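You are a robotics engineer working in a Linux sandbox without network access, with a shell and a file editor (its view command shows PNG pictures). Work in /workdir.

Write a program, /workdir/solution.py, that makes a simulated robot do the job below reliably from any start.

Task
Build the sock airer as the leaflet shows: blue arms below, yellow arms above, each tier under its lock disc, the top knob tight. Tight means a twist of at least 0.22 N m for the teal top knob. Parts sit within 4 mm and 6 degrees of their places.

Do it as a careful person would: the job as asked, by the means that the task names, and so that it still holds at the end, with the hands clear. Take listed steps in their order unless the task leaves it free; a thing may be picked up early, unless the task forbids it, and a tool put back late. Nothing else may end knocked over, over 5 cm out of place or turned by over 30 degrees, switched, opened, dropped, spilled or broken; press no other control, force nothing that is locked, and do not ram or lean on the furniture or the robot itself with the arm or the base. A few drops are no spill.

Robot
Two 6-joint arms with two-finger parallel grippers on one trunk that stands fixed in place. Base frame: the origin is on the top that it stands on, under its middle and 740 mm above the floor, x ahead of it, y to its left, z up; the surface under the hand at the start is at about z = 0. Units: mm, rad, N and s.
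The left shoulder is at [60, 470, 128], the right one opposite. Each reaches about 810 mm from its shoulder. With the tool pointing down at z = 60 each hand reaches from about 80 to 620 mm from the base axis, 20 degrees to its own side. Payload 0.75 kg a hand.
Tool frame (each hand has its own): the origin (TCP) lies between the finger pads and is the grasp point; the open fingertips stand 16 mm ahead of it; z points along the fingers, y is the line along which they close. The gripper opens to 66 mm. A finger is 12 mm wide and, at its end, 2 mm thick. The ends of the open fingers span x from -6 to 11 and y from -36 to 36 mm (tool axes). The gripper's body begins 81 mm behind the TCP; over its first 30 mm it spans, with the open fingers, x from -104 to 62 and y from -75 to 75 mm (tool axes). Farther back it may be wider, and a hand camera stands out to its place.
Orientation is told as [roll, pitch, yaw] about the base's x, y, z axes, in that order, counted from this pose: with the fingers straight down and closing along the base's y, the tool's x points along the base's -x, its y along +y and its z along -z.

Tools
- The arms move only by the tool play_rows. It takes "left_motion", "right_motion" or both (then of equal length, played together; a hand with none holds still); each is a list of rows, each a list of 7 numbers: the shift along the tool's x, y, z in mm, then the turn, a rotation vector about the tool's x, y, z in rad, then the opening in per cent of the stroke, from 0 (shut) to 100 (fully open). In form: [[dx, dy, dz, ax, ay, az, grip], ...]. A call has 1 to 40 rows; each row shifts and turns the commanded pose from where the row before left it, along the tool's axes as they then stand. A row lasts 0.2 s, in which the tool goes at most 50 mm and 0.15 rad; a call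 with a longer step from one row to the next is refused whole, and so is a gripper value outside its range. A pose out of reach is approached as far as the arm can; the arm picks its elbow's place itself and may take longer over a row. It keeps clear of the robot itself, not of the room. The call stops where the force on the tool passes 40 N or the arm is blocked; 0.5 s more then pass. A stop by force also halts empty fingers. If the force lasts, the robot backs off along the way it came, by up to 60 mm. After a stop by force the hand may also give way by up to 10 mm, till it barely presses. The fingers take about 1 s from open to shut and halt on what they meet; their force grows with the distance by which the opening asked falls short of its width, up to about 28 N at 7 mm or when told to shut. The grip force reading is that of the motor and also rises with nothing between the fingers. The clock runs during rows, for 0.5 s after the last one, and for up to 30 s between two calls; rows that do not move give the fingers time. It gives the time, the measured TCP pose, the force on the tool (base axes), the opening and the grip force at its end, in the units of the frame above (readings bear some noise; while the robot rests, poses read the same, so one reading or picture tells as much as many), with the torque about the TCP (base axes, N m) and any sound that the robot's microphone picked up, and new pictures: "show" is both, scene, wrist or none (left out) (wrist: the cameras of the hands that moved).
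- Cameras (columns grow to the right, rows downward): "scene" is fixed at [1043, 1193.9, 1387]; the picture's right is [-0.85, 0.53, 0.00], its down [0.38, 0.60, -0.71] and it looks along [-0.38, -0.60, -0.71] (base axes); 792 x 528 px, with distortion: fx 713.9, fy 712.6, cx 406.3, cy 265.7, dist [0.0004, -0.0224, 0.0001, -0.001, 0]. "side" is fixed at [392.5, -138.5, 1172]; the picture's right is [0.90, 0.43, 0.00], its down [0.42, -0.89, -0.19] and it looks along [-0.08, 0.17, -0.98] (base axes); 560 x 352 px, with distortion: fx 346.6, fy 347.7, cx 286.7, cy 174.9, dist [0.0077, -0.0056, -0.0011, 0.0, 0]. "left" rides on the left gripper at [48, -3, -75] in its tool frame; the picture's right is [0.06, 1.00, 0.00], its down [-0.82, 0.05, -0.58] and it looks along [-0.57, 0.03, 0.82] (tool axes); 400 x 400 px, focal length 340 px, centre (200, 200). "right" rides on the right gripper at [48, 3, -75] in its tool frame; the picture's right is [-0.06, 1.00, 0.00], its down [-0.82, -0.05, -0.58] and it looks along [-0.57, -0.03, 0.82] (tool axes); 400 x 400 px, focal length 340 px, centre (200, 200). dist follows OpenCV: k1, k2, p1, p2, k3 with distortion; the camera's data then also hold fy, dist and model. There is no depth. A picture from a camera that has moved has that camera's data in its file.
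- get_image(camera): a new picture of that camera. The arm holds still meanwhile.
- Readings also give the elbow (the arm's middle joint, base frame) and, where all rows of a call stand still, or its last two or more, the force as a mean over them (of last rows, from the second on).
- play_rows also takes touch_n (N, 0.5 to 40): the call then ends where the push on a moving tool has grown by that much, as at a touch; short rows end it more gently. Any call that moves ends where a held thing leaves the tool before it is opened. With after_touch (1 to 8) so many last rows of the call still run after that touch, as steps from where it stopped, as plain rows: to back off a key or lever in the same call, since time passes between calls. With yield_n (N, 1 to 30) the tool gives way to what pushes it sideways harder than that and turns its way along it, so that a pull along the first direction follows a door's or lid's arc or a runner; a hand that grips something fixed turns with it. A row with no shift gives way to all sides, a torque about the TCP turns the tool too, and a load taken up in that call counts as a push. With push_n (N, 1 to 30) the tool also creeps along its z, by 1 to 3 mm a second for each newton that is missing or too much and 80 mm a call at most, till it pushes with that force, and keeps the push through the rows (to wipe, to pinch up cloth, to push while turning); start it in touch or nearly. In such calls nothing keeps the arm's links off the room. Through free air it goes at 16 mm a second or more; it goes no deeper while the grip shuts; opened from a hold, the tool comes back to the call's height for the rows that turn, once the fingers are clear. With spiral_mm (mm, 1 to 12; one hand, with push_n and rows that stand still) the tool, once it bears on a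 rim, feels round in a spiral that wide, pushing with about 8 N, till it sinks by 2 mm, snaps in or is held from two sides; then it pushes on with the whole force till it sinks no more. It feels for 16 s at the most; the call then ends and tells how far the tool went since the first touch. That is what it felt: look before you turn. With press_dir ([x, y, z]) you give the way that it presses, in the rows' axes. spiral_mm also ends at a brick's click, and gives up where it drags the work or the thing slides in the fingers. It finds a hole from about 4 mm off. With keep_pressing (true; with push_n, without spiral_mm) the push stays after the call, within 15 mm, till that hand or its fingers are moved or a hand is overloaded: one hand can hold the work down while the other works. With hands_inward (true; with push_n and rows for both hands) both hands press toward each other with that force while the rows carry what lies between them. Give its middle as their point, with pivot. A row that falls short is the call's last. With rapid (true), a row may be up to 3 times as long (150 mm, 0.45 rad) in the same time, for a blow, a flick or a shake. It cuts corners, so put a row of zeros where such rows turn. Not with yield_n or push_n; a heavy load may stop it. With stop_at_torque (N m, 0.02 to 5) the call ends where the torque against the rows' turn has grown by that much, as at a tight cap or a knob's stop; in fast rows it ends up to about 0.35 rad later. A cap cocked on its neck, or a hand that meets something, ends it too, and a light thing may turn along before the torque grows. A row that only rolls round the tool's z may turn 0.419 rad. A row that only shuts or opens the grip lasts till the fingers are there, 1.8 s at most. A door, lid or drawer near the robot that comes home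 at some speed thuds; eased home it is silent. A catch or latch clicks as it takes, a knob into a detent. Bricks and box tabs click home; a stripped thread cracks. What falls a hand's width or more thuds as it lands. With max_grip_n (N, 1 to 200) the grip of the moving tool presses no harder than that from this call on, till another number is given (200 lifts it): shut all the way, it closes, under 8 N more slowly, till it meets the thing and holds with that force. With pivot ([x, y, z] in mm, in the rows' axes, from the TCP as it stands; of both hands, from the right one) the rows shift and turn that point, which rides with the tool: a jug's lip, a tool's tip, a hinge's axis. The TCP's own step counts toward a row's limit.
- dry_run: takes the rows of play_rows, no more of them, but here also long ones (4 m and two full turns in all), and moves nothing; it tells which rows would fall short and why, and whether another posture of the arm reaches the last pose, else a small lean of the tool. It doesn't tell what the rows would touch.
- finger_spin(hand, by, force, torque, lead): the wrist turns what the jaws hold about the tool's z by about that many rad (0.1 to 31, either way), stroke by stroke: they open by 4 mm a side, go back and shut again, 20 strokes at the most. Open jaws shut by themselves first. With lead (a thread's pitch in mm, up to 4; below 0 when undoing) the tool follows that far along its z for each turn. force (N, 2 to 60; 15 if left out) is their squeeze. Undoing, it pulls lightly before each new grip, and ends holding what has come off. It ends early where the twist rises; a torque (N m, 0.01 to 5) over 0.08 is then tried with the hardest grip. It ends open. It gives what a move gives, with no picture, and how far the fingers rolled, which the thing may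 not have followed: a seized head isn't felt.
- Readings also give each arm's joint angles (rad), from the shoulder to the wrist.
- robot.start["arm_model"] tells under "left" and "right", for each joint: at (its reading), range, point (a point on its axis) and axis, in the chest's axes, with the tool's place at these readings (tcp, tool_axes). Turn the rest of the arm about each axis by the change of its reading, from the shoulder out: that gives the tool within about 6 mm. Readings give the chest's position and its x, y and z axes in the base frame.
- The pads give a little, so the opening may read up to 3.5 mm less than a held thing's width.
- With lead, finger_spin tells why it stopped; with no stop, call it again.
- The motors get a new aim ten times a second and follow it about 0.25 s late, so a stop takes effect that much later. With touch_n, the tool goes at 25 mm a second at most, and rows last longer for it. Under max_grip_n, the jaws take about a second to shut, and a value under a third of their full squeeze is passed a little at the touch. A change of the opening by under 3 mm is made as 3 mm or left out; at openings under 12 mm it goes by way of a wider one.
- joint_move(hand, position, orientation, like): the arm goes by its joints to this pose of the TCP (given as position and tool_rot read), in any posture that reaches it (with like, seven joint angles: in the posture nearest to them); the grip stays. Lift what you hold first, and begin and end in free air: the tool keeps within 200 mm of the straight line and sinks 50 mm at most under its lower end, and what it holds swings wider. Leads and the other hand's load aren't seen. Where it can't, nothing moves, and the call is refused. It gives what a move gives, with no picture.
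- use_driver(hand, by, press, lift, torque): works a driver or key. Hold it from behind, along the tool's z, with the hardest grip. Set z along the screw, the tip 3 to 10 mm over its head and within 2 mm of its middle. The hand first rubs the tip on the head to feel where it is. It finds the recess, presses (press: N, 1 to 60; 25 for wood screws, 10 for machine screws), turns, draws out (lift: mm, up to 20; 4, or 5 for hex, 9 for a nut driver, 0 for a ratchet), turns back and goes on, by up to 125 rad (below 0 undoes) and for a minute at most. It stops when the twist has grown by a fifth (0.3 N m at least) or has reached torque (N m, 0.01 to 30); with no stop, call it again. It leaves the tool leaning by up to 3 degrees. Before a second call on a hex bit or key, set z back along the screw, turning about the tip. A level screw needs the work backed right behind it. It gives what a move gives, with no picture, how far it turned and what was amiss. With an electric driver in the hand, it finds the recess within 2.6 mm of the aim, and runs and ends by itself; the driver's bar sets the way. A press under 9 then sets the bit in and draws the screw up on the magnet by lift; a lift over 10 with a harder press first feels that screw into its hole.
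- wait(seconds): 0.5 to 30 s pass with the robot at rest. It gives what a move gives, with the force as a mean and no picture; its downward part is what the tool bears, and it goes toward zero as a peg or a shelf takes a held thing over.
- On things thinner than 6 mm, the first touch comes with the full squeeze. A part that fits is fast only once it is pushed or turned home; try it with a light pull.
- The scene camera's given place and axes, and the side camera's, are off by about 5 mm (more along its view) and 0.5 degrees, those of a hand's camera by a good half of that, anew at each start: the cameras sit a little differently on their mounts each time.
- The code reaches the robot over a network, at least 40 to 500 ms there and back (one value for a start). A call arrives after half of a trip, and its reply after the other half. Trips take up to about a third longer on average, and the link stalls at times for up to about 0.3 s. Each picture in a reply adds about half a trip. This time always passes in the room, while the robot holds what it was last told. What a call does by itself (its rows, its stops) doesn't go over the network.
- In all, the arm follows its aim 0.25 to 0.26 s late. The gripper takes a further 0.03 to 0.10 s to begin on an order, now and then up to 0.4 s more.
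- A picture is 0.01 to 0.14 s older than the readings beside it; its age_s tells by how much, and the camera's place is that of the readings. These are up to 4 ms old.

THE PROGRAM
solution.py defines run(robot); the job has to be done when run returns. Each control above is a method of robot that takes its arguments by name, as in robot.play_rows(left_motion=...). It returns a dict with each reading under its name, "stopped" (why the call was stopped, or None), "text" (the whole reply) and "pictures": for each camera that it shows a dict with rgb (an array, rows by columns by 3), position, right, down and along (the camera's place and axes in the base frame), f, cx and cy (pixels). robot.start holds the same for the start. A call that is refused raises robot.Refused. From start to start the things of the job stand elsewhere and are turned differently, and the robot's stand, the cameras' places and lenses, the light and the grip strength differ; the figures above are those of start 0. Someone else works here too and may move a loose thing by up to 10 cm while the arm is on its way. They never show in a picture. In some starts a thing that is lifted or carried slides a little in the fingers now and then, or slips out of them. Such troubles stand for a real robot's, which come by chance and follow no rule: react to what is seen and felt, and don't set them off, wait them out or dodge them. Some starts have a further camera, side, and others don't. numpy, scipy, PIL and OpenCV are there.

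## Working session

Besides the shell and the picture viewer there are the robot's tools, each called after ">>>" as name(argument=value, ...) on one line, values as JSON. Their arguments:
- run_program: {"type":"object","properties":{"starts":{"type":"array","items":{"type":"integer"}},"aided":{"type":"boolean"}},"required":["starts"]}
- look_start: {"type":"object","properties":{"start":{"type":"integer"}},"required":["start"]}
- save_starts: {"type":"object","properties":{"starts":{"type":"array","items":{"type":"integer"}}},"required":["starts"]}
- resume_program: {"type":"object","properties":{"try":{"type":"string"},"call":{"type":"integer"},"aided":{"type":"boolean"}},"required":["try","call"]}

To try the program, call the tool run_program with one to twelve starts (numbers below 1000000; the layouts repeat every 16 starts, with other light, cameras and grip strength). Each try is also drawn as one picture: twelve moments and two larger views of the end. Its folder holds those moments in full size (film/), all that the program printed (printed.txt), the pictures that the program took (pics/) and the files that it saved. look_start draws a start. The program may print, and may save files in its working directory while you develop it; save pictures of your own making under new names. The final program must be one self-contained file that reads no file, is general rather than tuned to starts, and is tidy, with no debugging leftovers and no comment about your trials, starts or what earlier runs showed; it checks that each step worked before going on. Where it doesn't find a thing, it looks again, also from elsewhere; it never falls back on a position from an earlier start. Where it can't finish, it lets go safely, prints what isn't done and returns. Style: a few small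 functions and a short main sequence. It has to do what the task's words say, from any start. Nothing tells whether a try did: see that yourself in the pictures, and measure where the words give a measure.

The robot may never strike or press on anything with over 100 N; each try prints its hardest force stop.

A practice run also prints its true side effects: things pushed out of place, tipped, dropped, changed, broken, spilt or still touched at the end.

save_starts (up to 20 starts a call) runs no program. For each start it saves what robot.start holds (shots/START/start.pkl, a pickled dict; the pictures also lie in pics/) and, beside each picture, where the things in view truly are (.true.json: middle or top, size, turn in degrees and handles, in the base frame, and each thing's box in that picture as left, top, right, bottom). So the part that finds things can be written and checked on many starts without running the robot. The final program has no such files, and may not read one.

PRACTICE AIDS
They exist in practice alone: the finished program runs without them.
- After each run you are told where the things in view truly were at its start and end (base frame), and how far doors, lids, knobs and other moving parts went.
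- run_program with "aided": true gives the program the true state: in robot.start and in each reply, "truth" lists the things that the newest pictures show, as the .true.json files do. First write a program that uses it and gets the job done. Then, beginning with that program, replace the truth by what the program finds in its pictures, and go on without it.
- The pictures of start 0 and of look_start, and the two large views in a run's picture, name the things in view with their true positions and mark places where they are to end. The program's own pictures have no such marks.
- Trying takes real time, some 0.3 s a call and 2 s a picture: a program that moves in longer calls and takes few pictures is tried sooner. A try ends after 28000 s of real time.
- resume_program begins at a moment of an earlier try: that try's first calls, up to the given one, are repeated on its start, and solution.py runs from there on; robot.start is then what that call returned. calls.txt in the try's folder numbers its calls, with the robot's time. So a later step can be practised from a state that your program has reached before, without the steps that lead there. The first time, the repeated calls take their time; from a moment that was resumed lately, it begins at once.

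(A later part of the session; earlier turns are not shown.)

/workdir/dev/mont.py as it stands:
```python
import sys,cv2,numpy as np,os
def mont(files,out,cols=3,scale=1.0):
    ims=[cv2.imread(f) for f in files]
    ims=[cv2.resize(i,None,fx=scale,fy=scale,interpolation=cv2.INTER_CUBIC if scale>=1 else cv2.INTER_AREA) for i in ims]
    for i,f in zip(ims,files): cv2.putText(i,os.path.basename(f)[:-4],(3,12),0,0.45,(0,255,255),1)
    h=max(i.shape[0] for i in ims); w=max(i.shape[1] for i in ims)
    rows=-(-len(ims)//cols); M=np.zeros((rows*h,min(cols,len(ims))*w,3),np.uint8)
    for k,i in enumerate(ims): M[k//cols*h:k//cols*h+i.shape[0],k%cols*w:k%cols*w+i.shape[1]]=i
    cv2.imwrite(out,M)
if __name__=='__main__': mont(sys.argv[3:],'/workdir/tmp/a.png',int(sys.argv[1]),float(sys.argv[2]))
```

```bash
cd /workdir; cat src/p7_skills.py
```

```text
# ---------------------------------------------------------------- taking and placing

PAD = np.array([3, 0, 12.0])
RISE = 45
TAB = 20.5
SLOT_SEAT = np.array([18.85, 0, 25.5])
TWIST = 0.35
LEANS = np.array([-30, -20, -10, 0, 10, 20, 30, 40, 50]) * DEG


def copies(shape):
    """The turns that leave a shape as it was."""
    return np.array([pose(turn=angle * Z) for angle in np.arange(0, 6.28, shape.period or 15 * DEG)])


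def pinch(tools, shape):
    """The cost of grasps on an arm for how near its pole comes between the shut fingers."""
    pole = LONG_POLE if shape is BLUE_ARM else SHORT_POLE
    edges = np.linspace(FINGER[[0, 2]], FINGER[[8, 10]], 40).reshape(-1, 3) + shape.width / 2 * Y
    room = pole.distance(apply(tools, edges) + SLOT_SEAT + 2 * pole.solids[0].half).min(-1)
    return np.where(room > 3.8, np.exp(2 - room / 2.2), np.inf)


@functools.cache
def grasps(shape):
    """Ways to hold a shape: the tool's poses in its frame, and what each costs."""
    def clear(lean):
        return 1.2 + 4.5 * np.cos(lean) + 5.1 * abs(np.sin(lean))

    if shape.period > np.pi:
        ways = [((out, 0, shape.grip), tool_turn(yaw, lean), lean, out / 40 + 0.4 * (yaw == 0))
                for out, yaw, lean in itertools.product((16, 24, 34, 46, 60, 82), (np.pi, 0), LEANS)]
        ways += [((out, side * (clear(lean) - 5), 4), spin(0, -side * np.pi / 2) @ tool_turn(yaw, lean), lean, 1 + 0.5 * (out < 30))
                 for out, side, yaw, lean in itertools.product((16, 57), (1, -1), (np.pi, 0), LEANS[1:6:2])]
        ways += [((0, 3 * side, -15), spin(0, -side * angle * DEG) @ tool_turn(-side * facing * np.pi / 2, 0), 0, 1)
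                 for side in (1, -1) for angle, facing in ((40, 1), (45, 1), (50, 1), (55, 1), (50, -1), (55, -1), (135, 1), (135, -1))]
    elif shape.colour:
        ways = [((0, 0, max(shape.grip, clear(lean))), tool_turn(yaw, lean), lean, 0)
                for yaw in (np.arange(4) * 15 * DEG if shape is HUB else [SIXTH / 2]) for lean in LEANS]
    else:
        ways = [((0, 0, shape.grip if lean < 35 * DEG else 2 * shape.solids[0].half[2] + 18), tool_turn(SIXTH / 2, lean), lean, 0)
                for lean in (*LEANS, 70 * DEG, 100 * DEG)]
    tools = np.array([pose(place, turn) @ pose(-PAD) for place, turn, _, _ in ways])
    costs = np.array([cost + 2 * (lean - 0.15) ** 2 for _, _, lean, cost in ways])
    return tools, costs + (pinch(tools, shape) if shape.period > np.pi else 0)


def opening_for(shape):
    return min(66, shape.width + 15)


def ease(hand, part, T, heights, opening, least):
    """For each grasp: the least strain of holding the part at T and above it, and the turn of the part that gives it."""
    turns, poses = copies(part.shape), grasps(part.shape)[0]
    tools = (T @ turns[:, None] @ poses).reshape(-1, 4, 4)
    cost = np.zeros(len(tools))
    for height in heights:
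        ok = np.isfinite(cost)
        cost[ok] += strain(hand, raised(tools[ok], height), opening, least - min(part.failures, 6) / 2, skip=[part], load=False) / len(heights)
    cost = cost.reshape(len(turns), -1)
    if part.shape is KNOB and T[2, 3] > 100:
        cost = sum(np.roll(cost, k, 0) for k in range(-2, 3)) / 3
    return cost.min(0), turns[cost.argmin(0)]


def taking(hand, part, start):
    return ease(hand, part, start, (5, RISE), opening_for(part.shape), 3)


def placing(hand, part, goal, depth):
    return ease(hand, part, goal, (5, depth + 20), min(66, part.shape.width + 8), 2)


def plan(hands, part, start, goal, depth=20):
    """The best hand and grasp for taking a part from a start to a goal, with their cost and the turn of the goal that goes with them."""
    poses, costs = grasps(part.shape)
    plans = []
    for hand in hands:
        (at_start, start_turns), (at_goal, goal_turns) = taking(hand, part, start), placing(hand, part, goal, depth)
        k = np.argmin(total := costs + at_start + at_goal + CHANCE.uniform(0, 0.4 * part.failures, len(costs)))
        plans.append((total[k], hand, start_turns[k] @ poses[k], goal_turns[k] @ inv(start_turns[k])))
    return min(plans, key=lambda plan: plan[0])


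def best_arm(hands, arms, goals):
    """The arm for the first goal, such that the other arms can still go to the other goals."""
    at_start = np.array([[taking(hand, arm, arm.pose())[0] for hand in hands] for arm in arms])
    at_goal = np.array([[placing(hand, arms[0], goal, TAB)[0] for hand in hands] for goal in goals])
    table = (at_goal[:, None] + at_start + grasps(arms[0].shape)[1]).min((2, 3)).clip(0, 50)
    table[0] += 0.02 * np.arange(len(arms))
    return arms[linear_sum_assignment(table)[1][0]]


def astray(part):
    """How far a part that rests somewhere may be from where it is thought to be, along and about the base's axes."""
    return spread([4, 4, 0.3], [0.3, 0.3, 15 if part.shape.period == SIXTH and part.pose()[2, 2] > 0.7 else 3 * (part.shape.period > 0)])


def grab(hand, part, grasp):
    """Looks at a part from close by and grips it."""
    hand.opening = 66
    travel(hand, raised(part.pose() @ grasp, 60))
    for height, share in ((28, 1), (14, 0.2)):
        view = hand.look()
        if not confirm(view, part, share * astray(part), astray(part), level(part.pose())) and len(view.outline(part)[0]) > 25:
            raise Trouble('the %s is not where it was' % part.name)
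        hand.opening = opening_for(part.shape)
        hand.reach(raised(part.pose() @ grasp, height), 1.5)
    hand.reach(part.pose() @ grasp, 1.3, 8, PAD, 1)
    show(hand, 'at grasp', part.pose() @ grasp)
    if norm(hand.miss(part.pose() @ grasp, PAD)) > 6:
        raise Trouble('the fingers do not get to the ' + part.name)
    hand.grip(0)
    if abs(hand.width - part.shape.width) > 3:
        raise Trouble('the fingers missed the %s' % part.name)
    part.hold, part.homes, part.rest = grasp @ pose(PAD), [(part.pose(), None)] * 2 + [(part.local(), part.parent)], part.pose()
    miss = inv(hand.pose() @ pose(PAD)) @ part.pose() @ part.hold
    doubt = spread([0.7, 0.3, 0.7], [0.4, 0.5, 0.7]) * (1 + (part.failures > 0))
    part.put(pose(PAD + miss[:3, 3] * [1, 0, 1], turn_of(miss) * Y) @ inv(part.hold), doubt, hand, part.hold)
    hand.held = part


def lift(hand, rise=RISE):
    hand.glide(raised(hand.pose(), rise), 15)
    show(hand, 'lifted')
    check_hold(hand, hand.look())


def measure_hold(hand, view, jolted=False):
    """Measures how the held part sits between the fingers; tells whether it is there. One that cannot be seen is only felt."""
    part = hand.held
    was = part.local(); 0 and note()
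    part.loosen(spread([1.2 * (part.shape.period > np.pi), 0, 0], 0))
    seen = confirm(view, part, spread([0.3, 0, 0.3], [0, 4 if jolted else 0.5, 0]), spread([4, 0.5, 7], [0.5, 8, 1]), part.hold)
    d = inv(was @ part.hold) @ part.local() @ part.hold; note('HOLD', part.name, d[:3, 3], turn_of(d) / DEG)
    return (seen or part.score[1] < 20) and abs(hand.width - part.shape.width) < 3.5


def check_hold(hand, *how):
    if not measure_hold(hand, *how):
        raise Trouble('lost hold of the ' + hand.held.name)


def peek(hand, T, thing):
    """A picture from a pose near T at which the held part hides little of the thing."""
    part, yaw = hand.held, np.arctan2(T[1, 0], T[0, 0])
    shifts = np.array(list(itertools.product(np.arange(-60, 31, 10), np.arange(-50, 51, 10), (0, 20, 45, 80))), float)
    poses = np.array([moved(T, shift) for shift in shifts @ spin(2, yaw).T])
    eyes, points = poses @ hand.camera.local(), apply(thing.pose(), thing.shape.edges[-1][:, :3])
    shown = clear_of(hand.camera.cover(hand.fingers()), hand.camera.project(points, eyes))
    back, wider = inv(poses @ part.local()), points + 2 * unit((points - thing.place()) * [1, 1, 0])
    shown &= ~part.shape.hides(apply(back, wider), (back @ eyes)[:, None, :3, 3])
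    cost = strain(hand, poses, hand.width, 6) + 5 * (1 - shown.mean(1)) + norm(shifts, axis=1) / 60
    if np.isinf(cost.min()):
        raise Trouble('no place to look from')
    note('peek', shifts[cost.argmin()], shown.mean(1)[cost.argmin()])
    travel(hand, poses[cost.argmin()])
    return hand.look()


def let_go(hand, rise):
    hand.held = None
    hand.grip(min(66, hand.width + 9))
    hand.glide(raised(back := hand.pose() @ pose(-14 * Z), rise - 10), 12, via=back)


def lower(hand, goal, depth):
    """Lowers the held part from above its guides, wriggling where it sticks; returns how far above the goal it has stopped."""
    back, tip = inv(hand.held.local()), apply(hand.held.local(), hand.held.shape.skin.min(0) * Z * (hand.held.shape.period > np.pi) / 2)

    def height():
        return hand.miss(goal @ back, tip)[2]

    for stage, within in ((depth + 15, 4), (depth + 9, 4), (depth + 3.5, 0.7)):
        hand.reach(raised(goal, stage) @ back, within, 6, tip, 0.2)
        note('   stage', stage, hand.miss(raised(goal, stage) @ back, tip))
        if norm(hand.miss(raised(goal, stage) @ back, tip) * [1, 1, 0.2]) > within + 3:
            raise Trouble('the %s does not get over its seat' % hand.held.name)
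    wriggles, twist = 0, 2 * DEG * (hand.held.shape.period > 0)
    while stage > -3 and wriggles < 3:
        stage = max(min(stage, height()) - (8 if stage > depth - 14 else 20), -3)
        hand.glide(raised(goal, stage) @ back, 5)
        note('   stage %.1f' % stage, hand.miss(raised(goal, stage) @ back, tip), hand.force)
        while height() > max(stage + 4.5, 3) and wriggles < 3:
            wriggles, stage, angles = wriggles + 1, height() - 6, np.linspace(0, 4 * np.pi, 17)[1:]
            swing = np.sin(angles / 4) * (0.8 + 0.7 * wriggles)
            hand.follow([moved(goal, [s * np.cos(a), s * np.sin(a), stage], s * np.sin(1.5 * a) * twist * Z) @ back for a, s in zip(angles, swing)])
            wriggles -= int(height() < stage + 2)
            note('   WRIGGLE %.1f' % stage, hand.miss(raised(goal, stage) @ back, tip), hand.force)
    return height()


def guides_of(base):
    """The base and its nearest neighbours, which help to tell where it is."""
    return [base] + [thing for thing in base.belief.things if thing is base.parent or thing.parent is base and thing.shape.period < np.pi][-2:]


def insert(hand, base, seat, depth):
    """Puts the held part onto its seat on the base; the two first meet at this depth above the seat."""
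    part = hand.held
    for attempt in range(4):
        above = raised(base.pose() @ seat, depth + 20) @ inv(part.local())
        view = peek(hand, above, base)
        check_hold(hand, view, attempt > 0)
        seen = confirm(view, base, spread([0.3, 0.3, 0.1], [0.2, 0.2, 0.5]), spread([4, 4, 0.5], [0.5, 0.5, 8]))
        if not (view.see(guides_of(base)[1:], 0.6) or seen or base.score[1] < 20):
            raise Trouble('the %s is not where it was' % base.name)
        tools = raised([base.pose() @ seat @ inv(part.local())] * 2, [5, depth + 20])
        if np.isinf(strain(hand, tools, hand.width, -2, load=False)).any():
            raise Trouble('the %s cannot be fitted as it is held' % part.name)
        travel(hand, tools[1])
        part.rest = base.pose() @ seat
        left, slack = lower(hand, part.rest, depth), 0.7 * attempt + (3 if part.shape.period > np.pi else np.clip(depth / 4, 3, 7))
        if left < slack and part.shape is not KNOB and measure_hold(hand, hand.look()):
            left = (part.place() - apply(base.pose(), seat[:3, 3]))[2] - 0.5
        if left < slack:
            break
        hand.glide(raised(hand.pose(), depth + 20 - left), 6)
    else:
        raise Trouble('the %s does not go in' % part.name)
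    note('SEATED', part.name, left, attempt)


def release(hand, base, seat, depth):
    """Lets go of a part on its seat, and looks whether it has stayed there."""
    part, arm = hand.held, hand.held.shape.period > np.pi
    droop = pose(9 * X, 2.5 * DEG * Y) @ pose(-9 * X) if arm else np.eye(4)
    part.put(seat @ droop, spread([0.5, 0.5, 0.7], [0.5, 1.5 if arm else 0.5, 2 * (part.shape.period > 0)]), base)
    let_go(hand, max(depth + 10, 50))
    seen = hand.look().see([part] + guides_of(base))
    d = inv(seat @ droop) @ part.local(); note('RESULT', part.name, d[:3, 3], turn_of(d) / DEG)
    if part not in seen or gap(part.local(), seat)[0] > 4:
        raise Trouble('the %s has not stayed on its seat' % part.name)


def swing(hand, goal):
    """The angles between which the hand can turn the held part about its axis at the goal."""
    ends, skip = [], [thing for thing in hand.belief.things if thing.shape in (DISC, SHORT_POLE)]
    for angles in np.outer([1, -1], np.arange(25)) * 5 * DEG:
        poses = np.array([goal @ pose(turn=angle * Z) @ inv(hand.held.local()) for angle in angles])
        cost = strain(hand, poses, 44, 2, skip=skip, load=False)
        ends.append(angles[np.cumprod(cost[1:] < max(1.3, cost[0] + 0.6)).sum()])
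    return ends


def screw(hand, seat):
    """Turns the knob down its thread, stroke by stroke, until it bears the twist beyond what the wrist's friction reads.
    If the fingers slip on it, less will do, but more than makes it tight. The poles are then turned back into the middle of their play."""
    knob, goal = hand.held, seat @ pose(turn=yaw_of(inv(seat) @ hand.held.pose()) * Z)
    back, (first, last), knob.homes, loaded = inv(knob.local()), swing(hand, goal), [], 0

    def turn(start, end, **options):
        height = max(0, 6 - 0.2 * sum(angle for angle, _ in knob.strokes)) - (end < start - 2 * DEG)
        angles = np.linspace(start, end, 2 + int(abs(end - start) / (5 * DEG)))[1:]
        stopped = hand.follow([raised(goal, height) @ pose(turn=angle * Z) @ back for angle in angles], **options)
        return stopped, yaw_of(inv(goal) @ knob.pose())

    note('swing', first / DEG, last / DEG)
    turn(0, first)
    while len(knob.strokes) < 120 and first - last > 32 * DEG and loaded < 120:
        stopped, angle = turn(first, last + 12 * DEG, learn=0.2, stop_at_torque=0.25)
        knob.strokes.append((first - angle, hand.torque[2]))
        turned, idle, twists = np.sum(knob.strokes, 0)[0], np.median(knob.strokes, 0)[1], [0, 0]
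        note('stroke', turned / DEG, bool(stopped), hand.miss(goal @ pose(turn=angle * Z) @ back, PAD), hand.force, hand.torque, hand.width)
        for aim in np.arange(angle - DEG, last, -DEG) if stopped or hand.torque[2] > idle + 0.12 else ():
            _, angle = turn(aim + DEG, aim)
            twists.append(hand.torque[2] - idle)
            twist = np.mean(twists[-3:])
            loaded += twist > 0.15
            note('   wring', angle / DEG, twist, loaded, hand.miss(goal @ pose(turn=angle * Z) @ back, PAD), hand.force, hand.width)
            if twist > np.clip(0.46 - 0.005 * loaded, 0.26, TWIST):
                if turned < 5 * np.pi:
                    raise Trouble('the knob jams on its thread')
                turn(angle, angle + 22 * DEG)
                note('   eased', yaw_of(inv(goal) @ hand.held.pose()) / DEG, hand.torque)
                turn(angle + 22 * DEG, angle + 15 * DEG)
                return
            if twist < 0.12 and len(twists) > 14:
                break
        hand.grip(44)
        turn(angle, first, learn=0.4)
        hand.grip(0)
        if abs(hand.width - KNOB.width) > 3.5:
            raise Trouble('lost hold of the knob')
    raise Trouble('the knob does not get tight')


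def leave(hand, T):
    """Lets go of a part that rests as it would at T, but for its place and yaw."""
    part, here = hand.held, hand.held.pose()
    T = moved(T, (here - T)[:3, 3] * [1, 1, 0], yaw_of(here @ inv(T)) * Z)
    part.put(T, astray(part) / 2, about=level(T))
    part.rest = T
    let_go(hand, RISE)
    if not confirm(hand.look(), part, spread(0, 0), astray(part), level(T)):
        raise Trouble('the %s is not where it was put' % part.name)


def set_down(hand, T):
    """Lowers the held part to rest at T, or till it bears on the table."""
    back = inv(hand.held.local())
    travel(hand, raised(T, 40) @ back)
    hand.reach(raised(T, 22) @ back, 1.5, 8, PAD, 0.5)
    for stage in (14, 8, 3, -2):
        if hand.glide(aim := raised(T, stage) @ back, 4) or hand.miss(aim, PAD)[2] > 4:
            break
    show(hand, 'set down', T @ back)
    leave(hand, T)


def pick(hands, part, goal, depth):
    """Grips the part so that it can go to the goal; returns the hand and the turn of the goal that suits it."""
    for hand in hands:
        if not hand.aim_known:
            park(hand)
    cost, hand, grasp, turn = plan(hands, part, part.pose(), goal, depth)
    note('PLAN', part.name, hand.side, cost, grasp[:3, 3], np.arccos(-grasp[2, 2]) / DEG, grasp[:3, 0])
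    if np.isinf(cost):
        raise Trouble('no way to move the ' + part.name)
    grab(hand, part, grasp)
    return hand, turn


def move(hands, part, goal):
    hand, turn = pick(hands, part, goal, 20)
    lift(hand)
    set_down(hand, goal @ turn)


def slide(hands, part, goal):
    """Slides a part that is too heavy to carry over the table, bearing a little of its weight."""
    hand, _ = pick(hands, part, goal, 20)
    aim = raised(hand.pose(), 4)
    for _ in range(12):
        shift, turn = (goal[:3, 3] - part.place()) * [1, 1, 0], wrap(yaw_of(goal) - yaw_of(part.pose()), part.shape.period)
        share = min(0.8, 20 / (norm(shift) + 1), 0.15 / (abs(turn) + 0.01))
        if norm(shift) < 5 and abs(turn) < 1.5 * DEG or gap(aim, hand.pose())[0] > 45:
            break
        last, aim = aim, moved(aim, share * shift, share * turn * Z)
        hand.follow([between(last, aim, k / 5) for k in range(1, 6)])
        show(hand, 'slid', aim)
    hand.glide(raised(hand.pose(), 1))
    show(hand, 'eased')
    leave(hand, goal)


def room_at(belief, points, skip):
    """How far points over the table are from everything that stands on it."""
    solids = [(inv(thing.pose()), solid) for thing in belief.things + belief.fixtures if thing not in skip for solid in thing.shape.solids]
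    columns = points[..., None, :] * [1, 1, 0] + np.outer([12, 30], Z)
    return np.min([solid.distance(apply(back, columns)).min(-1) for back, solid in solids if solid is not ROOM.solids[0]], 0)


def sides(shape):
    """The turns with which a shape lies on its side."""
    return [spin(0, np.pi / 2), spin(0, -np.pi / 2)] if shape.period > np.pi else [rest[0] for rest in rests(shape)[1:]]


def free_spots(part, turn, site=None):
    """Some poses on the table, turned thus and by any yaw, that are clear of other things; the nearest come first.
    Those that are to stay free of the airer on its site keep more room."""
    belief, skin = part.belief, part.shape.skin @ turn.T
    marks = [middle_of(thing.shape, thing.pose()) for thing in belief.things + belief.fixtures[1:]]
    grid = itertools.product(range(-60, 500, 12), range(-480, 481, 12), [-skin[:, 2].min()])
    spots = np.array([pose(place, spin(2, CHANCE.uniform(0, 7)) @ turn) for place in grid])
    rim = apply(spots, part.shape.skin[ConvexHull(skin[:, :2]).vertices[::1 + int(part.shape.solids[0].radius / 15)]])
    rim = np.concatenate([rim, (rim + np.roll(rim, 1, 1)) / 2, rim.mean(1, keepdims=True)], 1)
    ok = np.any([rim[..., 0] < x + 25 - 0.1 * abs(rim[..., 1] - y) for x, y, _ in marks], 0).all(1)
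    if site is not None:
        ok &= (norm((rim - site)[..., :2], axis=2) > 230).all(1)
    spots = spots[ok][room_at(belief, rim[ok], [part]).min(1) > (20 if site is None else 32)]
    order = np.argsort(norm(spots[:, :3, 3] - part.place(), axis=1))
    return spots[order[np.unique((np.linspace(0, 0.99, 90) ** 2 * len(order)).astype(int))[:len(order)]]]


def best_spot(hands, part, goal, site):
    """A free pose on the table to which the part can be taken, and from which it can go on to the goal or else be stood up."""
    for turns in ([np.eye(3)], lying := sides(part.shape)):
        options = []
        for turn in turns:
            for k, spot in enumerate(free_spots(part, turn, site)):
                onward = pose((*spot[:2, 3], -part.shape.skin[:, 2].min()), yaw_of(spot) * Z) if turns is lying else goal
                if np.isfinite(cost := plan(hands, part, part.pose(), spot)[0]):
                    options.append((cost + plan(hands, part, spot, onward)[0] + k / 60, len(options), spot))
        if options and np.isfinite(min(options)[0]):
            return min(options)[2]
    raise Trouble('no way to move the ' + part.name)


def spot_for_held(hand):
    """A free pose on the table for what the hand holds, upright if the hold allows that, and well away from the airer if there is room."""
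    part, feet = hand.held, [thing.place() for thing in hand.belief.things if thing.shape is FOOT]
    tipped = sorted(tool_turn(0, LEANS[::2]) @ part.local()[:3, :3], key=lambda turn: -abs(turn[2]).max())
    for turn, site in itertools.product([np.eye(3), *sides(part.shape), *tipped], feet + [None]):
        spots = free_spots(part, turn, site)
        cost = sum(strain(hand, raised(spots, height) @ inv(part.local()), opening_for(part.shape), 3, load=False) for height in (5, RISE))
        if np.isfinite(cost).any():
            return spots[np.argmin(cost + np.linspace(0, 1, len(spots)))]
    raise Trouble('no place to put the ' + part.name)


def put_aside(hands, part, goal, site=None):
    move(hands, part, best_spot(hands, part, goal, site))


def mount(hands, part, base, seat, depth):
    """Takes a part to its seat, by way of the table if no grasp suits both ends. After a slip it may be on its guides already."""
    if part.failures > 1:
        align(hands, base)
    off = inv(base.pose() @ seat) @ part.pose()
    guided = norm(off[:2, 3]) < 5 and off[2, 3] < depth + 5 and off[2, 2] > 0.9
    if guided and off[2, 3] < 3 and part.shape is not KNOB:
        return part.put(seat @ off, spread(0.7, 1), base)
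    for _ in range(0 if guided else 2):
        if np.isinf(plan(hands, part, part.pose(), base.pose() @ seat, depth)[0]):
            put_aside(hands, part, base.pose() @ seat)
    hand, turn = pick(hands, part, base.pose() @ seat, depth)
    if part.shape is not KNOB:
        lift(hand, max(RISE, guided * (depth + 20 - off[2, 3])))
        insert(hand, base, seat @ turn, depth)
    else:
        if not guided:
            lift(hand)
            insert(hand, base, raised(seat @ turn, 6), depth - 6)
            part.strokes = []
        screw(hand, base.pose() @ seat)
    release(hand, base, seat @ turn, depth)
```

```bash
cd /workdir; nproc; for s in 89 90 91 92; do echo == $s; uniq -c runs/040_start$s/printed.txt | head -20; wc -l runs/040_start$s/calls.txt; done; for d in runs/040_start*; do echo $d $(stat -c %y $d/printed.txt | cut -c12-19) $(ls -tr $d/pics | head -1 | xargs -I{} stat -c %y $d/pics/{} | cut -c12-19) $(wc -l < $d/calls.txt) $(ls $d/pics/*.png | wc -l); done; cat dev/pics.py
```

```text
2
== 89
      1 Trouble: the knob has slipped out
      9 Trouble: cannot find the knob
      1 Trouble: no way to move the knob
      3 Trouble: cannot find the knob
      1 Not finished: gave up on the knob. Still to be fitted: knob.
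2091 runs/040_start89/calls.txt
== 90
      1 Trouble: the short pole does not go in
      1 Trouble: lost hold of the short pole
     12 Trouble: no way to move the short pole
      1 Not finished: gave up on the short pole. Still to be fitted: short pole, hub, lock disc, knob, yellow arm, yellow arm, yellow arm, yellow arm, yellow arm, yellow arm.
776 runs/040_start90/calls.txt
== 91
      1 Trouble: the blue arm has not stayed on its seat
      1 Trouble: no way to move the blue arm
      3 Trouble: cannot find the blue arm
      1 Trouble: the fingers missed the blue arm
      5 Trouble: cannot find the blue arm
      1 Trouble: no way to move the blue arm
      2 Trouble: cannot find the blue arm
      1 Not finished: gave up on the blue arm. Still to be fitted: short pole, hub, lock disc, lock disc, knob, blue arm, blue arm, blue arm, blue arm, yellow arm, yellow arm, yellow arm, yellow arm, yellow arm, yellow arm.
1579 runs/040_start91/calls.txt
== 92
      1 Trouble: the dish has slipped out
     13 Trouble: the foot is not where it was
      1 Not finished: gave up on the dish. Still to be fitted: dish, long pole, short pole, hub, hub, lock disc, lock disc, knob, blue arm, blue arm, blue arm, blue arm, blue arm, blue arm, yellow arm, yellow arm, yellow arm, yellow arm, yellow arm, yellow arm.
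621 runs/040_start92/calls.txt
runs/040_start84 12:46:23 00:00:00 948 205
runs/040_start85 12:40:54 00:00:00 876 168
runs/040_start86 12:45:25 00:00:00 990 183
runs/040_start87 12:36:14 00:00:00 868 166
runs/040_start88 12:41:23 00:00:00 840 158
runs/040_start89 13:25:28 00:00:00 2091 611
runs/040_start90 12:30:17 00:00:00 776 213
runs/040_start91 13:17:42 00:00:00 1579 553
runs/040_start92 12:16:07 00:00:00 621 138
runs/040_start93 12:38:40 00:00:00 791 158
runs/040_start94 12:37:57 00:00:00 828 168
runs/040_start95 12:35:55 00:00:00 816 160
import sys,glob,os,re; sys.path.insert(0,'/workdir/dev')
from mont import mont
d='/workdir/runs/'+sys.argv[1]
files=sorted(glob.glob(d+'/pics/*.png'),key=lambda f:int(os.path.basename(f).split('_')[0]))
files=[f for f in files if not os.path.basename(f).startswith('000')]
calls=[int(l.split()[0]) for l in open(d+'/calls.txt') if 'get_image' in l]
m=dict(zip(calls,files)); print(len(calls),len(files))
mont([m[int(c)] for c in sys.argv[4:]],'/workdir/tmp/a.png',int(sys.argv[2]),float(sys.argv[3]))
```

```bash
cd /workdir; cat src/p6_find.py src/p6b_locate.py
```

```text
# ---------------------------------------------------------------- finding the parts

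TABLE = np.array([[-180, -600], [560, 620]])
SWEEP = [(200, 0, 0, 10), (390, 70, 70, 10), (340, 330, -60, 0), (270, 500, 140, 20), (190, 260, 0, 15), (10, 220, 100, 0)]
CELL = 2.0
RACK_PITCH = 44


def likeness(view, colour):
    """How well each pixel has this colour, from 0 to 1."""
    def rise(value, low, high):
        return np.clip((value - low) / (high - low), 0, 1)

    r, g, b = np.moveaxis(view.image + 1, -1, 0)
    hue = (g - b) / np.maximum(r - b, 12)
    view.camera.tints.append(np.median(np.r_[hue[(r > 1.25 * b) & (hue < 0.62) & (r > 60)], 0.45]))
    hue = hue - np.percentile(view.camera.tints, 30)
    return {'pale': rise(b / r, 0.74, 0.86) * rise(b / r, 1.45, 1.3) * rise(g, 50, 70),
            'teal': rise(g / r, 1.1, 1.3) * rise(b / g, 1.18, 1.08),
            'blue': rise(b / r, 1.15, 1.35) * rise(b / g, 1.05, 1.15),
            'yellow': rise(hue, 0.14, 0.28) * rise((g - b) / r, 0.15, 0.25) * rise(r / g, 0.9, 1),
            'wood': rise(hue, 0.04, 0.1) * rise(b / r, 0.8, 0.72)}[colour].astype(np.float32)


def scan(view, shape, rest):
    """Poses, like rest but for place and yaw, where the picture has the shape's colour and size, and whether it shows it all."""
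    solid, eye = shape.solids[0], view.camera.pose()
    middle = apply(rest, solid.middle)
    floor = np.stack(np.meshgrid(*[np.arange(*span, CELL) for span in TABLE.T], [middle[2] + solid.half[2] / 2], indexing='ij'), -1)[:, :, 0]
    pixels = view.project(floor, eye)
    shown = clear_of(view.mask, pixels).astype(np.float32)
    colour = view.sample(pixels, likeness(view, shape.colour)) * shown
    steps = np.arange(-(count := int((norm(solid.half[:2]) + solid.radius + 14) / CELL)), count + 1) * CELL
    j, i, wide, high = cv2.boundingRect((cv2.blur(colour, (4, 4)) > 0.5).astype(np.uint8))
    floor, shown, colour = (a[max(0, i - count):i + high + count, max(0, j - count):j + wide + count] for a in (floor, shown, colour))
    patch = np.stack(np.meshgrid(steps, steps, [0], indexing='ij'), -1)[:, :, 0]
    scores, whole, yaws = [], [], [0.0] if solid.radius else np.arange(0, np.pi, (10 if shape is HOLDER else 4) * DEG)
    for yaw in yaws:
        out = Solid(-solid.half - 99 * Z, solid.half + 99 * Z, solid.radius).distance(patch @ spin(2, yaw))
        core, band = ((a / a.sum()).astype(np.float32) for a in (out < 0, (out > 2) & (out < 12)))
        inner, outer, inner_shown, outer_shown = (cv2.filter2D(a, -1, k, borderType=0) for a in (colour, shown) for k in (core, band))
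        scores.append((inner - outer * inner_shown / (outer_shown + 0.01)) / np.sqrt(inner_shown.clip(0.3)))
        whole.append(outer_shown > (0.985 if shape.period > np.pi else 0.7))
    best, found = np.max(scores, 0), []
    peaks = np.argwhere((best > 0.4) & (best == cv2.dilate(best, np.ones((13, 13)))))
    for i, j in sorted(peaks, key=lambda peak: -best[tuple(peak)])[:8]:
        k = np.argmax([score[i, j] for score in scores])
        found.append((best[i, j], pose(floor[i, j] * [1, 1, 0], yaws[k] * Z) @ pose(-middle * [1, 1, 0]) @ rest, whole[k][i, j]))
    return found


def middle_of(shape, T):
    return apply(T, shape.solids[0].middle)


def vacant(belief, shape, T):
    """Whether the middle of a shape at this pose is clear of all that is known."""
    middle = middle_of(shape, T)
    column = middle + np.outer([-20, 0, 20], Z) * (middle[2] > 25)
    return all(other.shape.distance(apply(inv(other.pose()), column)).min() > (-1 if other.shape is ROOM else 14)
               for other in belief.things + belief.fixtures[:1])


def poles_seen(view, holder, poles):
    """Tries both ways in which the poles may stand on their holder."""
    belief, tries = view.belief, []
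    start = belief.state()
    for side in (35, -35):
        belief.go_back(start)
        for pole in poles:
            pole.put(pose((side if pole.shape is LONG_POLE else -side, 0, 16)), spread([0.7, 0.7, 0.2], [0.2, 0.2, 3]), holder)
        view.see(poles, 0.4, 6)
        tries.append((min(pole.score[0] for pole in poles), belief.state(), [pole.base for pole in poles]))
    worse, better = sorted(tries, key=lambda t: t[0])
    if better[0] < max(0.45, worse[0] + 0.15):
        return False
    belief.go_back(better[1])
    for pole, base in zip(poles, better[2]):
        pole.base = base
    belief.things += poles
    return True


def discover(view, parts):
    """Looks in the picture for those of the parts whose place is not known; returns places worth a better look."""
    belief, leads = view.belief, []
    poles = [part for part in parts if not part.shape.colour and part not in belief.things]
    for shape in dict.fromkeys(part.shape for part in parts if part.shape.colour):
        missing = [part for part in parts if part.shape is shape and part not in belief.things]
        for score, T, whole in scan(view, shape, pose(50 * Z * (shape.period > np.pi))) if missing else ():
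            if missing and vacant(belief, shape, T):
                missing[0].put(T, spread([40, 40, 0.3], [0.3, 0.3, {0: 0, SIXTH: 20}.get(shape.period, 3)]))
                before, least = belief.state(), 0.78 if shape is DISC else 0.5 if shape in (HOLDER, FOOT, DISH, KNOB) else 0.65
                if whole and view.see(missing[:1], least, 12) and (shape is not HOLDER or poles_seen(view, missing[0], poles)):
                    belief.things.append(missing.pop(0))
                    leads += [(0.4, shape, T @ pose(side * RACK_PITCH * Y)) for side in (1, -1) if shape.period > np.pi]
                else:
                    belief.go_back(before)
                    leads.append((score, shape, T))
    return leads


def glance(hands, point, *how):
    """A picture of a point by the nearer hand that can take it, with all known things in it measured."""
    for hand in sorted(hands, key=lambda hand: norm(hand.links.shoulder - point)):
        try:
            view = look_at(hand, point, *how)
        except Trouble:
            continue
        view.see([thing for thing in hand.belief.things if thing.shape.colour])
        return view
    return None


def confirm(view, part, doubt, wide, about=np.eye(4)):
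    """Measures a part that should be in view; if it does not fit well at once, a wider search may find a clearly better fit."""
    start, tries = part.belief.state(), []
    for more, handicap in ((doubt, 0), (doubt + wide, 0.12)):
        part.belief.go_back(start)
        part.loosen(more, about)
        if view.see([part], 0.4 if part.shape is KNOB or not part.shape.colour and part.failures else 0.55):
            tries.append((part.score[0] - handicap, part.belief.state()))
        if part.score[0] > (0.5 if part.shape is KNOB and part.parent else 0.75):
            break
    part.belief.go_back(max(tries, key=lambda t: t[0])[1] if tries else start)
    return bool(tries)


def sweep(hands, lap):
    """Pictures of the whole table; each lap takes them from other sides."""
    for hand, side in zip(hands, (1, -1)):
        for x, y, turn, slant in SWEEP:
            point = np.array([x, side * y, 0.0])
            yield glance([hand], point, 380, slant * DEG, np.arctan2(*(point - hand.links.shoulder)[1::-1]) + side * turn * DEG + 2 * lap)


def follow_up(hands, parts, leads, visited, count):
    """Pictures of the places that are most likely to hold one of the parts that are missing."""
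    belief = hands[0].belief
    for _ in range(count):
        leads[:] = [(score, shape, T) for score, shape, T in leads
                    if any(part.shape is shape and part not in belief.things for part in parts) and vacant(belief, shape, T)]
        if leads:
            visits = [sum(norm(middle_of(shape, T) - point) < 30 for point in visited) for _, shape, T in leads]
            k = np.argmax([lead[0] - 0.3 * n for lead, n in zip(leads, visits)])
            _, shape, T = leads.pop(k) if visits[k] else leads[k]
            visited.append(middle_of(shape, T))
            high = shape is HOLDER
            yield glance(hands, visited[-1] + 70 * high * Z, 330, 20 * DEG * (high or visits[k] > 0), CHANCE.uniform(0, 7) if visits[k] else None)


def search(hands, parts, leads=()):
    """Looks over the table, and closer at all that may be a part, till the place of each part is known. Leads given come first.
    A lap that falls short may have taken a hub for a disc, so the next one seeks the discs anew."""
    belief, leads, visited = hands[0].belief, list(leads), []
    for lap in range(4):
        belief.things = [thing for thing in belief.things if thing not in parts or thing.shape is not DISC]
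        for view in itertools.chain(follow_up(hands, parts, leads, visited, 4), sweep(hands, lap), follow_up(hands, parts, leads, visited, 20)):
            leads += discover(view, parts) if view else []
            missing = [part.name for part in parts if part not in belief.things]
            if not missing:
                return
    raise Trouble('cannot find the ' + ', '.join(missing))


def orient(hands, arms):
    """Turns each arm's frame so that it begins at the end under which the tab is seen."""
    for arm in arms:
        for attempt in range(6):
            if abs(arm.vote) < 0.3:
                heading = yaw_of(arm.pose()) + np.pi / 2 + np.pi * attempt
                view = glance(hands, middle_of(arm.shape, arm.pose()), 350, 35 * DEG, heading)
                for other in arms if view else ():
                    other.vote += tab_vote(view, other)
        if abs(arm.vote) < 0.3:
            raise Trouble('cannot tell the ends of a %s apart' % arm.name)
    for arm in arms:
        if arm.vote < 0:
            arm.put(arm.pose() @ pose(2 * arm.shape.solids[0].middle * X, np.pi * Z), spread([1, 1, 0.3], 0.3))
            arm.vote *= -1


def tab_vote(view, arm):
    """Sets the arm's ends by a picture from its side, and tells how much more its first end looks like the tab than the other does."""
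    T, eye, bar = arm.pose(), view.camera.pose(), arm.shape.solids[0]
    sight, shifts = unit(apply(inv(T), eye[:3, 3]) - bar.middle), np.arange(-14, 14.1)
    ends = np.array([(side * (bar.half[0] + out), 0, 5) for out in (-4, -2, 2, 4) for side in (-1, 1)]) + bar.middle
    pixels = view.project(apply(T, ends + shifts[:, None, None] * X), eye)
    if arm.score[0] < 0.45 or abs(sight[1]) < 0.4 or not clear_of(view.mask, pixels[8:-8]).all():
        return 0.0
    fits = view.sample(pixels, likeness(view, arm.shape.colour)) @ np.repeat([1, -1], 4)
    shift = shifts[fits > fits.max() - 0.5].mean()
    if abs(shift) > 2:
        arm.put(T := T @ pose(shift * X), spread([1.5, 1, 0.3], 0.3))
    tab = np.array([(x, 3.7 * np.sign(sight[1]), z) for x in (-2, 0, 2) for z in (-14, -12, -10)])
    patches = [tab, tab * [-1, 1, 1] + 2 * bar.middle * X, tab * [9, 1.2, 0] + bar.middle - Z]
    tones = np.log(view.sample(view.project(apply(T, patches), eye)).mean(1) + 8)
    first, other = norm((tones - 0.8 * tones.mean(1, keepdims=True))[:2] - (tones[2] - 0.8 * tones[2].mean()), axis=1)
    return (other - first) / (other + first + 0.1)


def inspect(hands, part):
    """Measures a part, and its turn, from close by; the shiny ones show well only from some sides."""
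    for attempt in range(8):
        part.loosen(spread([2, 2, 0.1], [0.1, 0.1, 15 * (part.shape.period == SIXTH)]))
        glance(hands, part.place() + part.shape.top * Z, 135, (20 + 15 * (attempt % 2)) * DEG, 2.4 * attempt if attempt else None)
        if part.score[0] > 0.72 - 0.03 * attempt:
            return
    raise Trouble('cannot see the %s well' % part.name)


def align(hands, thing):
    """Has each hand look at the thing from close by, so that both agree on where it is."""
    for hand in hands:
        hand.belief.blur(hand.index, ARM_DOUBT / 6)
        glance([hand], thing.place() + thing.shape.top * Z, 170, 20 * DEG)

# ---------------------------------------------------------------- finding a part that has fallen or been moved

def rests(shape):
    """The ways in which a shape may come to rest: its turn, how far it may tip about x and y, and points that show from above."""
    first, upright = shape.solids[0], np.eye(3)
    if shape.period > np.pi:
        points = [line((-6, 0, 5), (2 * first.half[0] - 3, 0, 5), 8), line((0, 0, 0), (0, 0, -22), 5)]
        points += [line(peg.middle + 28 * Z, peg.middle - 12 * Z, 9) for peg in shape.flanks]
        return [(upright, (2, 0.2), np.vstack(points)[:, :3])]
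    if shape.colour:
        return [(upright, (0, 0), np.outer([shape.edges[0][0, 2]], Z))]
    return [(upright, (0, 0), np.outer([2 * first.half[2], 2 * first.half[2], shape.top], Z)),
            (spin(1, np.pi / 2) @ spin(2, SIXTH / 2), (0, 0.05), line(0 * Z, shape.top * Z, 10)[:, :3])]


def blobs(view, shape):
    """A map of the spots and ridges that have the shape's colour and thickness and belong to nothing known, with the camera's pose."""
    camera, colour = view.camera, shape.colour or 'pale'
    known = [apply(inv(camera.parent.pose()) @ thing.pose(), solid.skin) for thing in view.belief.near(camera.place(), camera.place(), 350)
             if (thing.shape.colour or 'pale') == colour for solid in thing.shape.solids]
    shown = ~(view.mask | camera.cover(known, 5))
    found, size = likeness(view, colour) * shown, 0.5 * (shape.solids[0].radius or 5)
    return (cv2.GaussianBlur(found, (0, 0), size) - cv2.GaussianBlur(found, (0, 0), 3 * size) - 0.08) * shown, camera, camera.pose()


def best_rest(shape, maps, ruled_out, turn, tip, points):
    """How well each map shows the pose of this kind that explains them best, and that pose.
    It is sought by its place, height over the table, tips and yaw."""
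    centre, corners = points.mean(0), shape.skin[ConvexHull(shape.skin).vertices]

    def poses(state):
        T = np.tile(np.eye(4), (len(state), 1, 1))
        T[:, :3, :3] = R = spin(2, state[:, 5]) @ spin(1, state[:, 4]) @ spin(0, state[:, 3]) @ turn
        T[:, :3, 3] = np.c_[state[:, :2] - (R @ centre)[:, :2], abs(state[:, 2]) - (R[:, 2] @ corners.T).min(1)]
        return T

    def fits(state):
        placed = apply(poses(state), points)
        banned = np.any([other.distance(placed.mean(1)) < 0 for other in ruled_out], 0) | (state[:, :2].clip(*TABLE) != state[:, :2]).any(1)
        shown = [cv2.remap(found, camera.project(placed, eye).astype(np.float32), None, cv2.INTER_LINEAR) for found, camera, eye in maps]
        return np.mean(shown, 2) - banned - abs(state[:, 2]) / 2000

    states = []
    for found, camera, eye in maps:
        odds = found.clip(0).ravel().astype(float) ** 2 + 1e-9
        pixels = np.c_[np.unravel_index(CHANCE.choice(len(odds), 6000, p=odds / odds.sum()), found.shape)[::-1]]
        state = CHANCE.normal(size=(len(pixels), 6)) * [0, 0, 20, *tip, 9]
        state[::5, 2] *= 6
        probes = apply(poses(state), CHANCE.choice(points, (len(state), 1)))[:, 0]
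        rays = np.c_[(pixels - camera.centre) / camera.focal, np.ones(len(pixels))] @ eye[:3, :3].T
        state[:, :2] = (eye[:3, 3] + rays * ((probes[:, 2:] - eye[2, 3]) / rays[:, 2:]) - probes)[:, :2]
        states.append(state[np.argsort(-fits(state).sum(0))[:600 // len(maps)]])
    state = np.vstack(states)
    for size in np.geomspace(1, 0.06, 30):
        tries = state[:, None] + CHANCE.normal(size=(len(state), 10, 6)) * [6, 6, 6, tip[0] / 6, tip[1] / 3, 0.1] * np.linspace(0, size, 10)[:, None]
        scores = fits(tries.reshape(-1, 6)).sum(0).reshape(len(state), -1)
        state = tries[np.arange(len(state)), scores.argmax(1)][np.argsort(-scores.max(1))[:int(20 + 0.85 * len(state))]]
    return fits(state[:1])[:, 0], poses(state[:1])[0]


def settled(shape, T):
    """The pose T, laid flat if it nearly is, and then on the table if it nearly touches it."""
    up, middle = T[:3, :3] @ T[2, :3].round(), pose(shape.solids[0].middle)
    if unit(up)[2] < 0.94 or norm(up) > 1.1:
        return T
    T = moved(T @ middle, turn=np.cross(up, Z)) @ inv(middle)
    lowest = apply(T, shape.skin)[:, 2].min()
    return raised(T, -lowest * (lowest < 5))


def verify(hands, part, T):
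    """Whether pictures from several sides in a row bear out that the part rests about at T; it may lean on something."""
    shape, axes = part.shape, pose(part.shape.solids[0].middle) @ level(T) @ pose(turn=np.arctan2(T[1, 0], T[0, 0]) * Z)
    flat = abs(T[2, :3]).max() > 0.998 and apply(T, shape.skin)[:, 2].min() < 7
    tip, yaw = 0.5 if flat else 2 if shape.period == SIXTH else 5, 20 if shape.period == SIXTH and T[2, 2] > 0.7 else 4 * (shape.period > 0)
    doubt = spread([5, 5, 0.7 if flat else 5], [tip, tip, yaw])
    wide = spread([3, 3, 7], [18, 5 if shape.period > np.pi else 18, 0]) if shape.colour else spread(3, 2)
    part.belief.fixtures.append(Fixture(shape, T))
    streak = 0
    for k in range(7):
        if streak == 0:
            part.put(T, 0)
        point = middle_of(shape, part.pose()) + 60 * Z * (not shape.colour) * T[2, 2]
        view = glance(hands, point, np.clip(270 - 0.4 * point[2], 135, 230), 25 * DEG, 2.4 * k + part.failures)
        seen = view and confirm(view, part, *((0 * doubt, wide / 5) if streak else (doubt, wide)), axes)
        sunk = apply(part.pose(), shape.skin)[:, 2].min() < -5
        streak = 0 if sunk else streak + 1 if seen else streak * (streak > 1)
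        if streak == 3 or k - streak >= 2 + (k > 1 and part.score[0] > 0.4):
            break
    part.belief.fixtures.pop()
    return streak >= 2


def locate(hands, part):
    """Finds a part however it lies: where it was to rest, or else farther and farther round its last place."""
    point = last = middle_of(part.shape, part.pose()) * [1, 1, 0] + 20 * Z
    rest = part.pose() if part.rest is None else part.rest
    if norm((middle_of(part.shape, rest) - last)[:2]) < 40 and verify(hands, part, rest):
        return part.belief.things.append(part)
    maps, ruled_out, follows, explored = [], [ROOM], 0, 0
    for k in range(36):
        if view := glance(hands, point, 380, 22 * DEG * (k > 0), 2.4 * k if k else None):
            maps = maps[-7:] + [blobs(view, part.shape)]
        if maps:
            fits, T = max((best_rest(part.shape, maps, ruled_out, *rest) for rest in rests(part.shape)), key=lambda best: best[0].sum())
            point, follows = middle_of(part.shape, T), follows + 1
            note('LOCATE', fits, point, np.arccos(T[2, 2]) / DEG)
            if (fits > 0.1).sum() > 2:
                if verify(hands, part, settled(part.shape, T)):
                    return part.belief.things.append(part)
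                ruled_out.append(drum(25, 0, 400, at=point[:2]))
        if not maps or fits.sum() < 0.15 or follows > 3:
            follows, explored = 0, explored + 1
            point = (last + spin(2, 2.4 * explored) @ X * 100 * explored ** 0.5).clip([-50, -550, 0], [480, 550, 99])
    part.put(pose(last), 0)
    raise Trouble('cannot find the ' + part.name)
```

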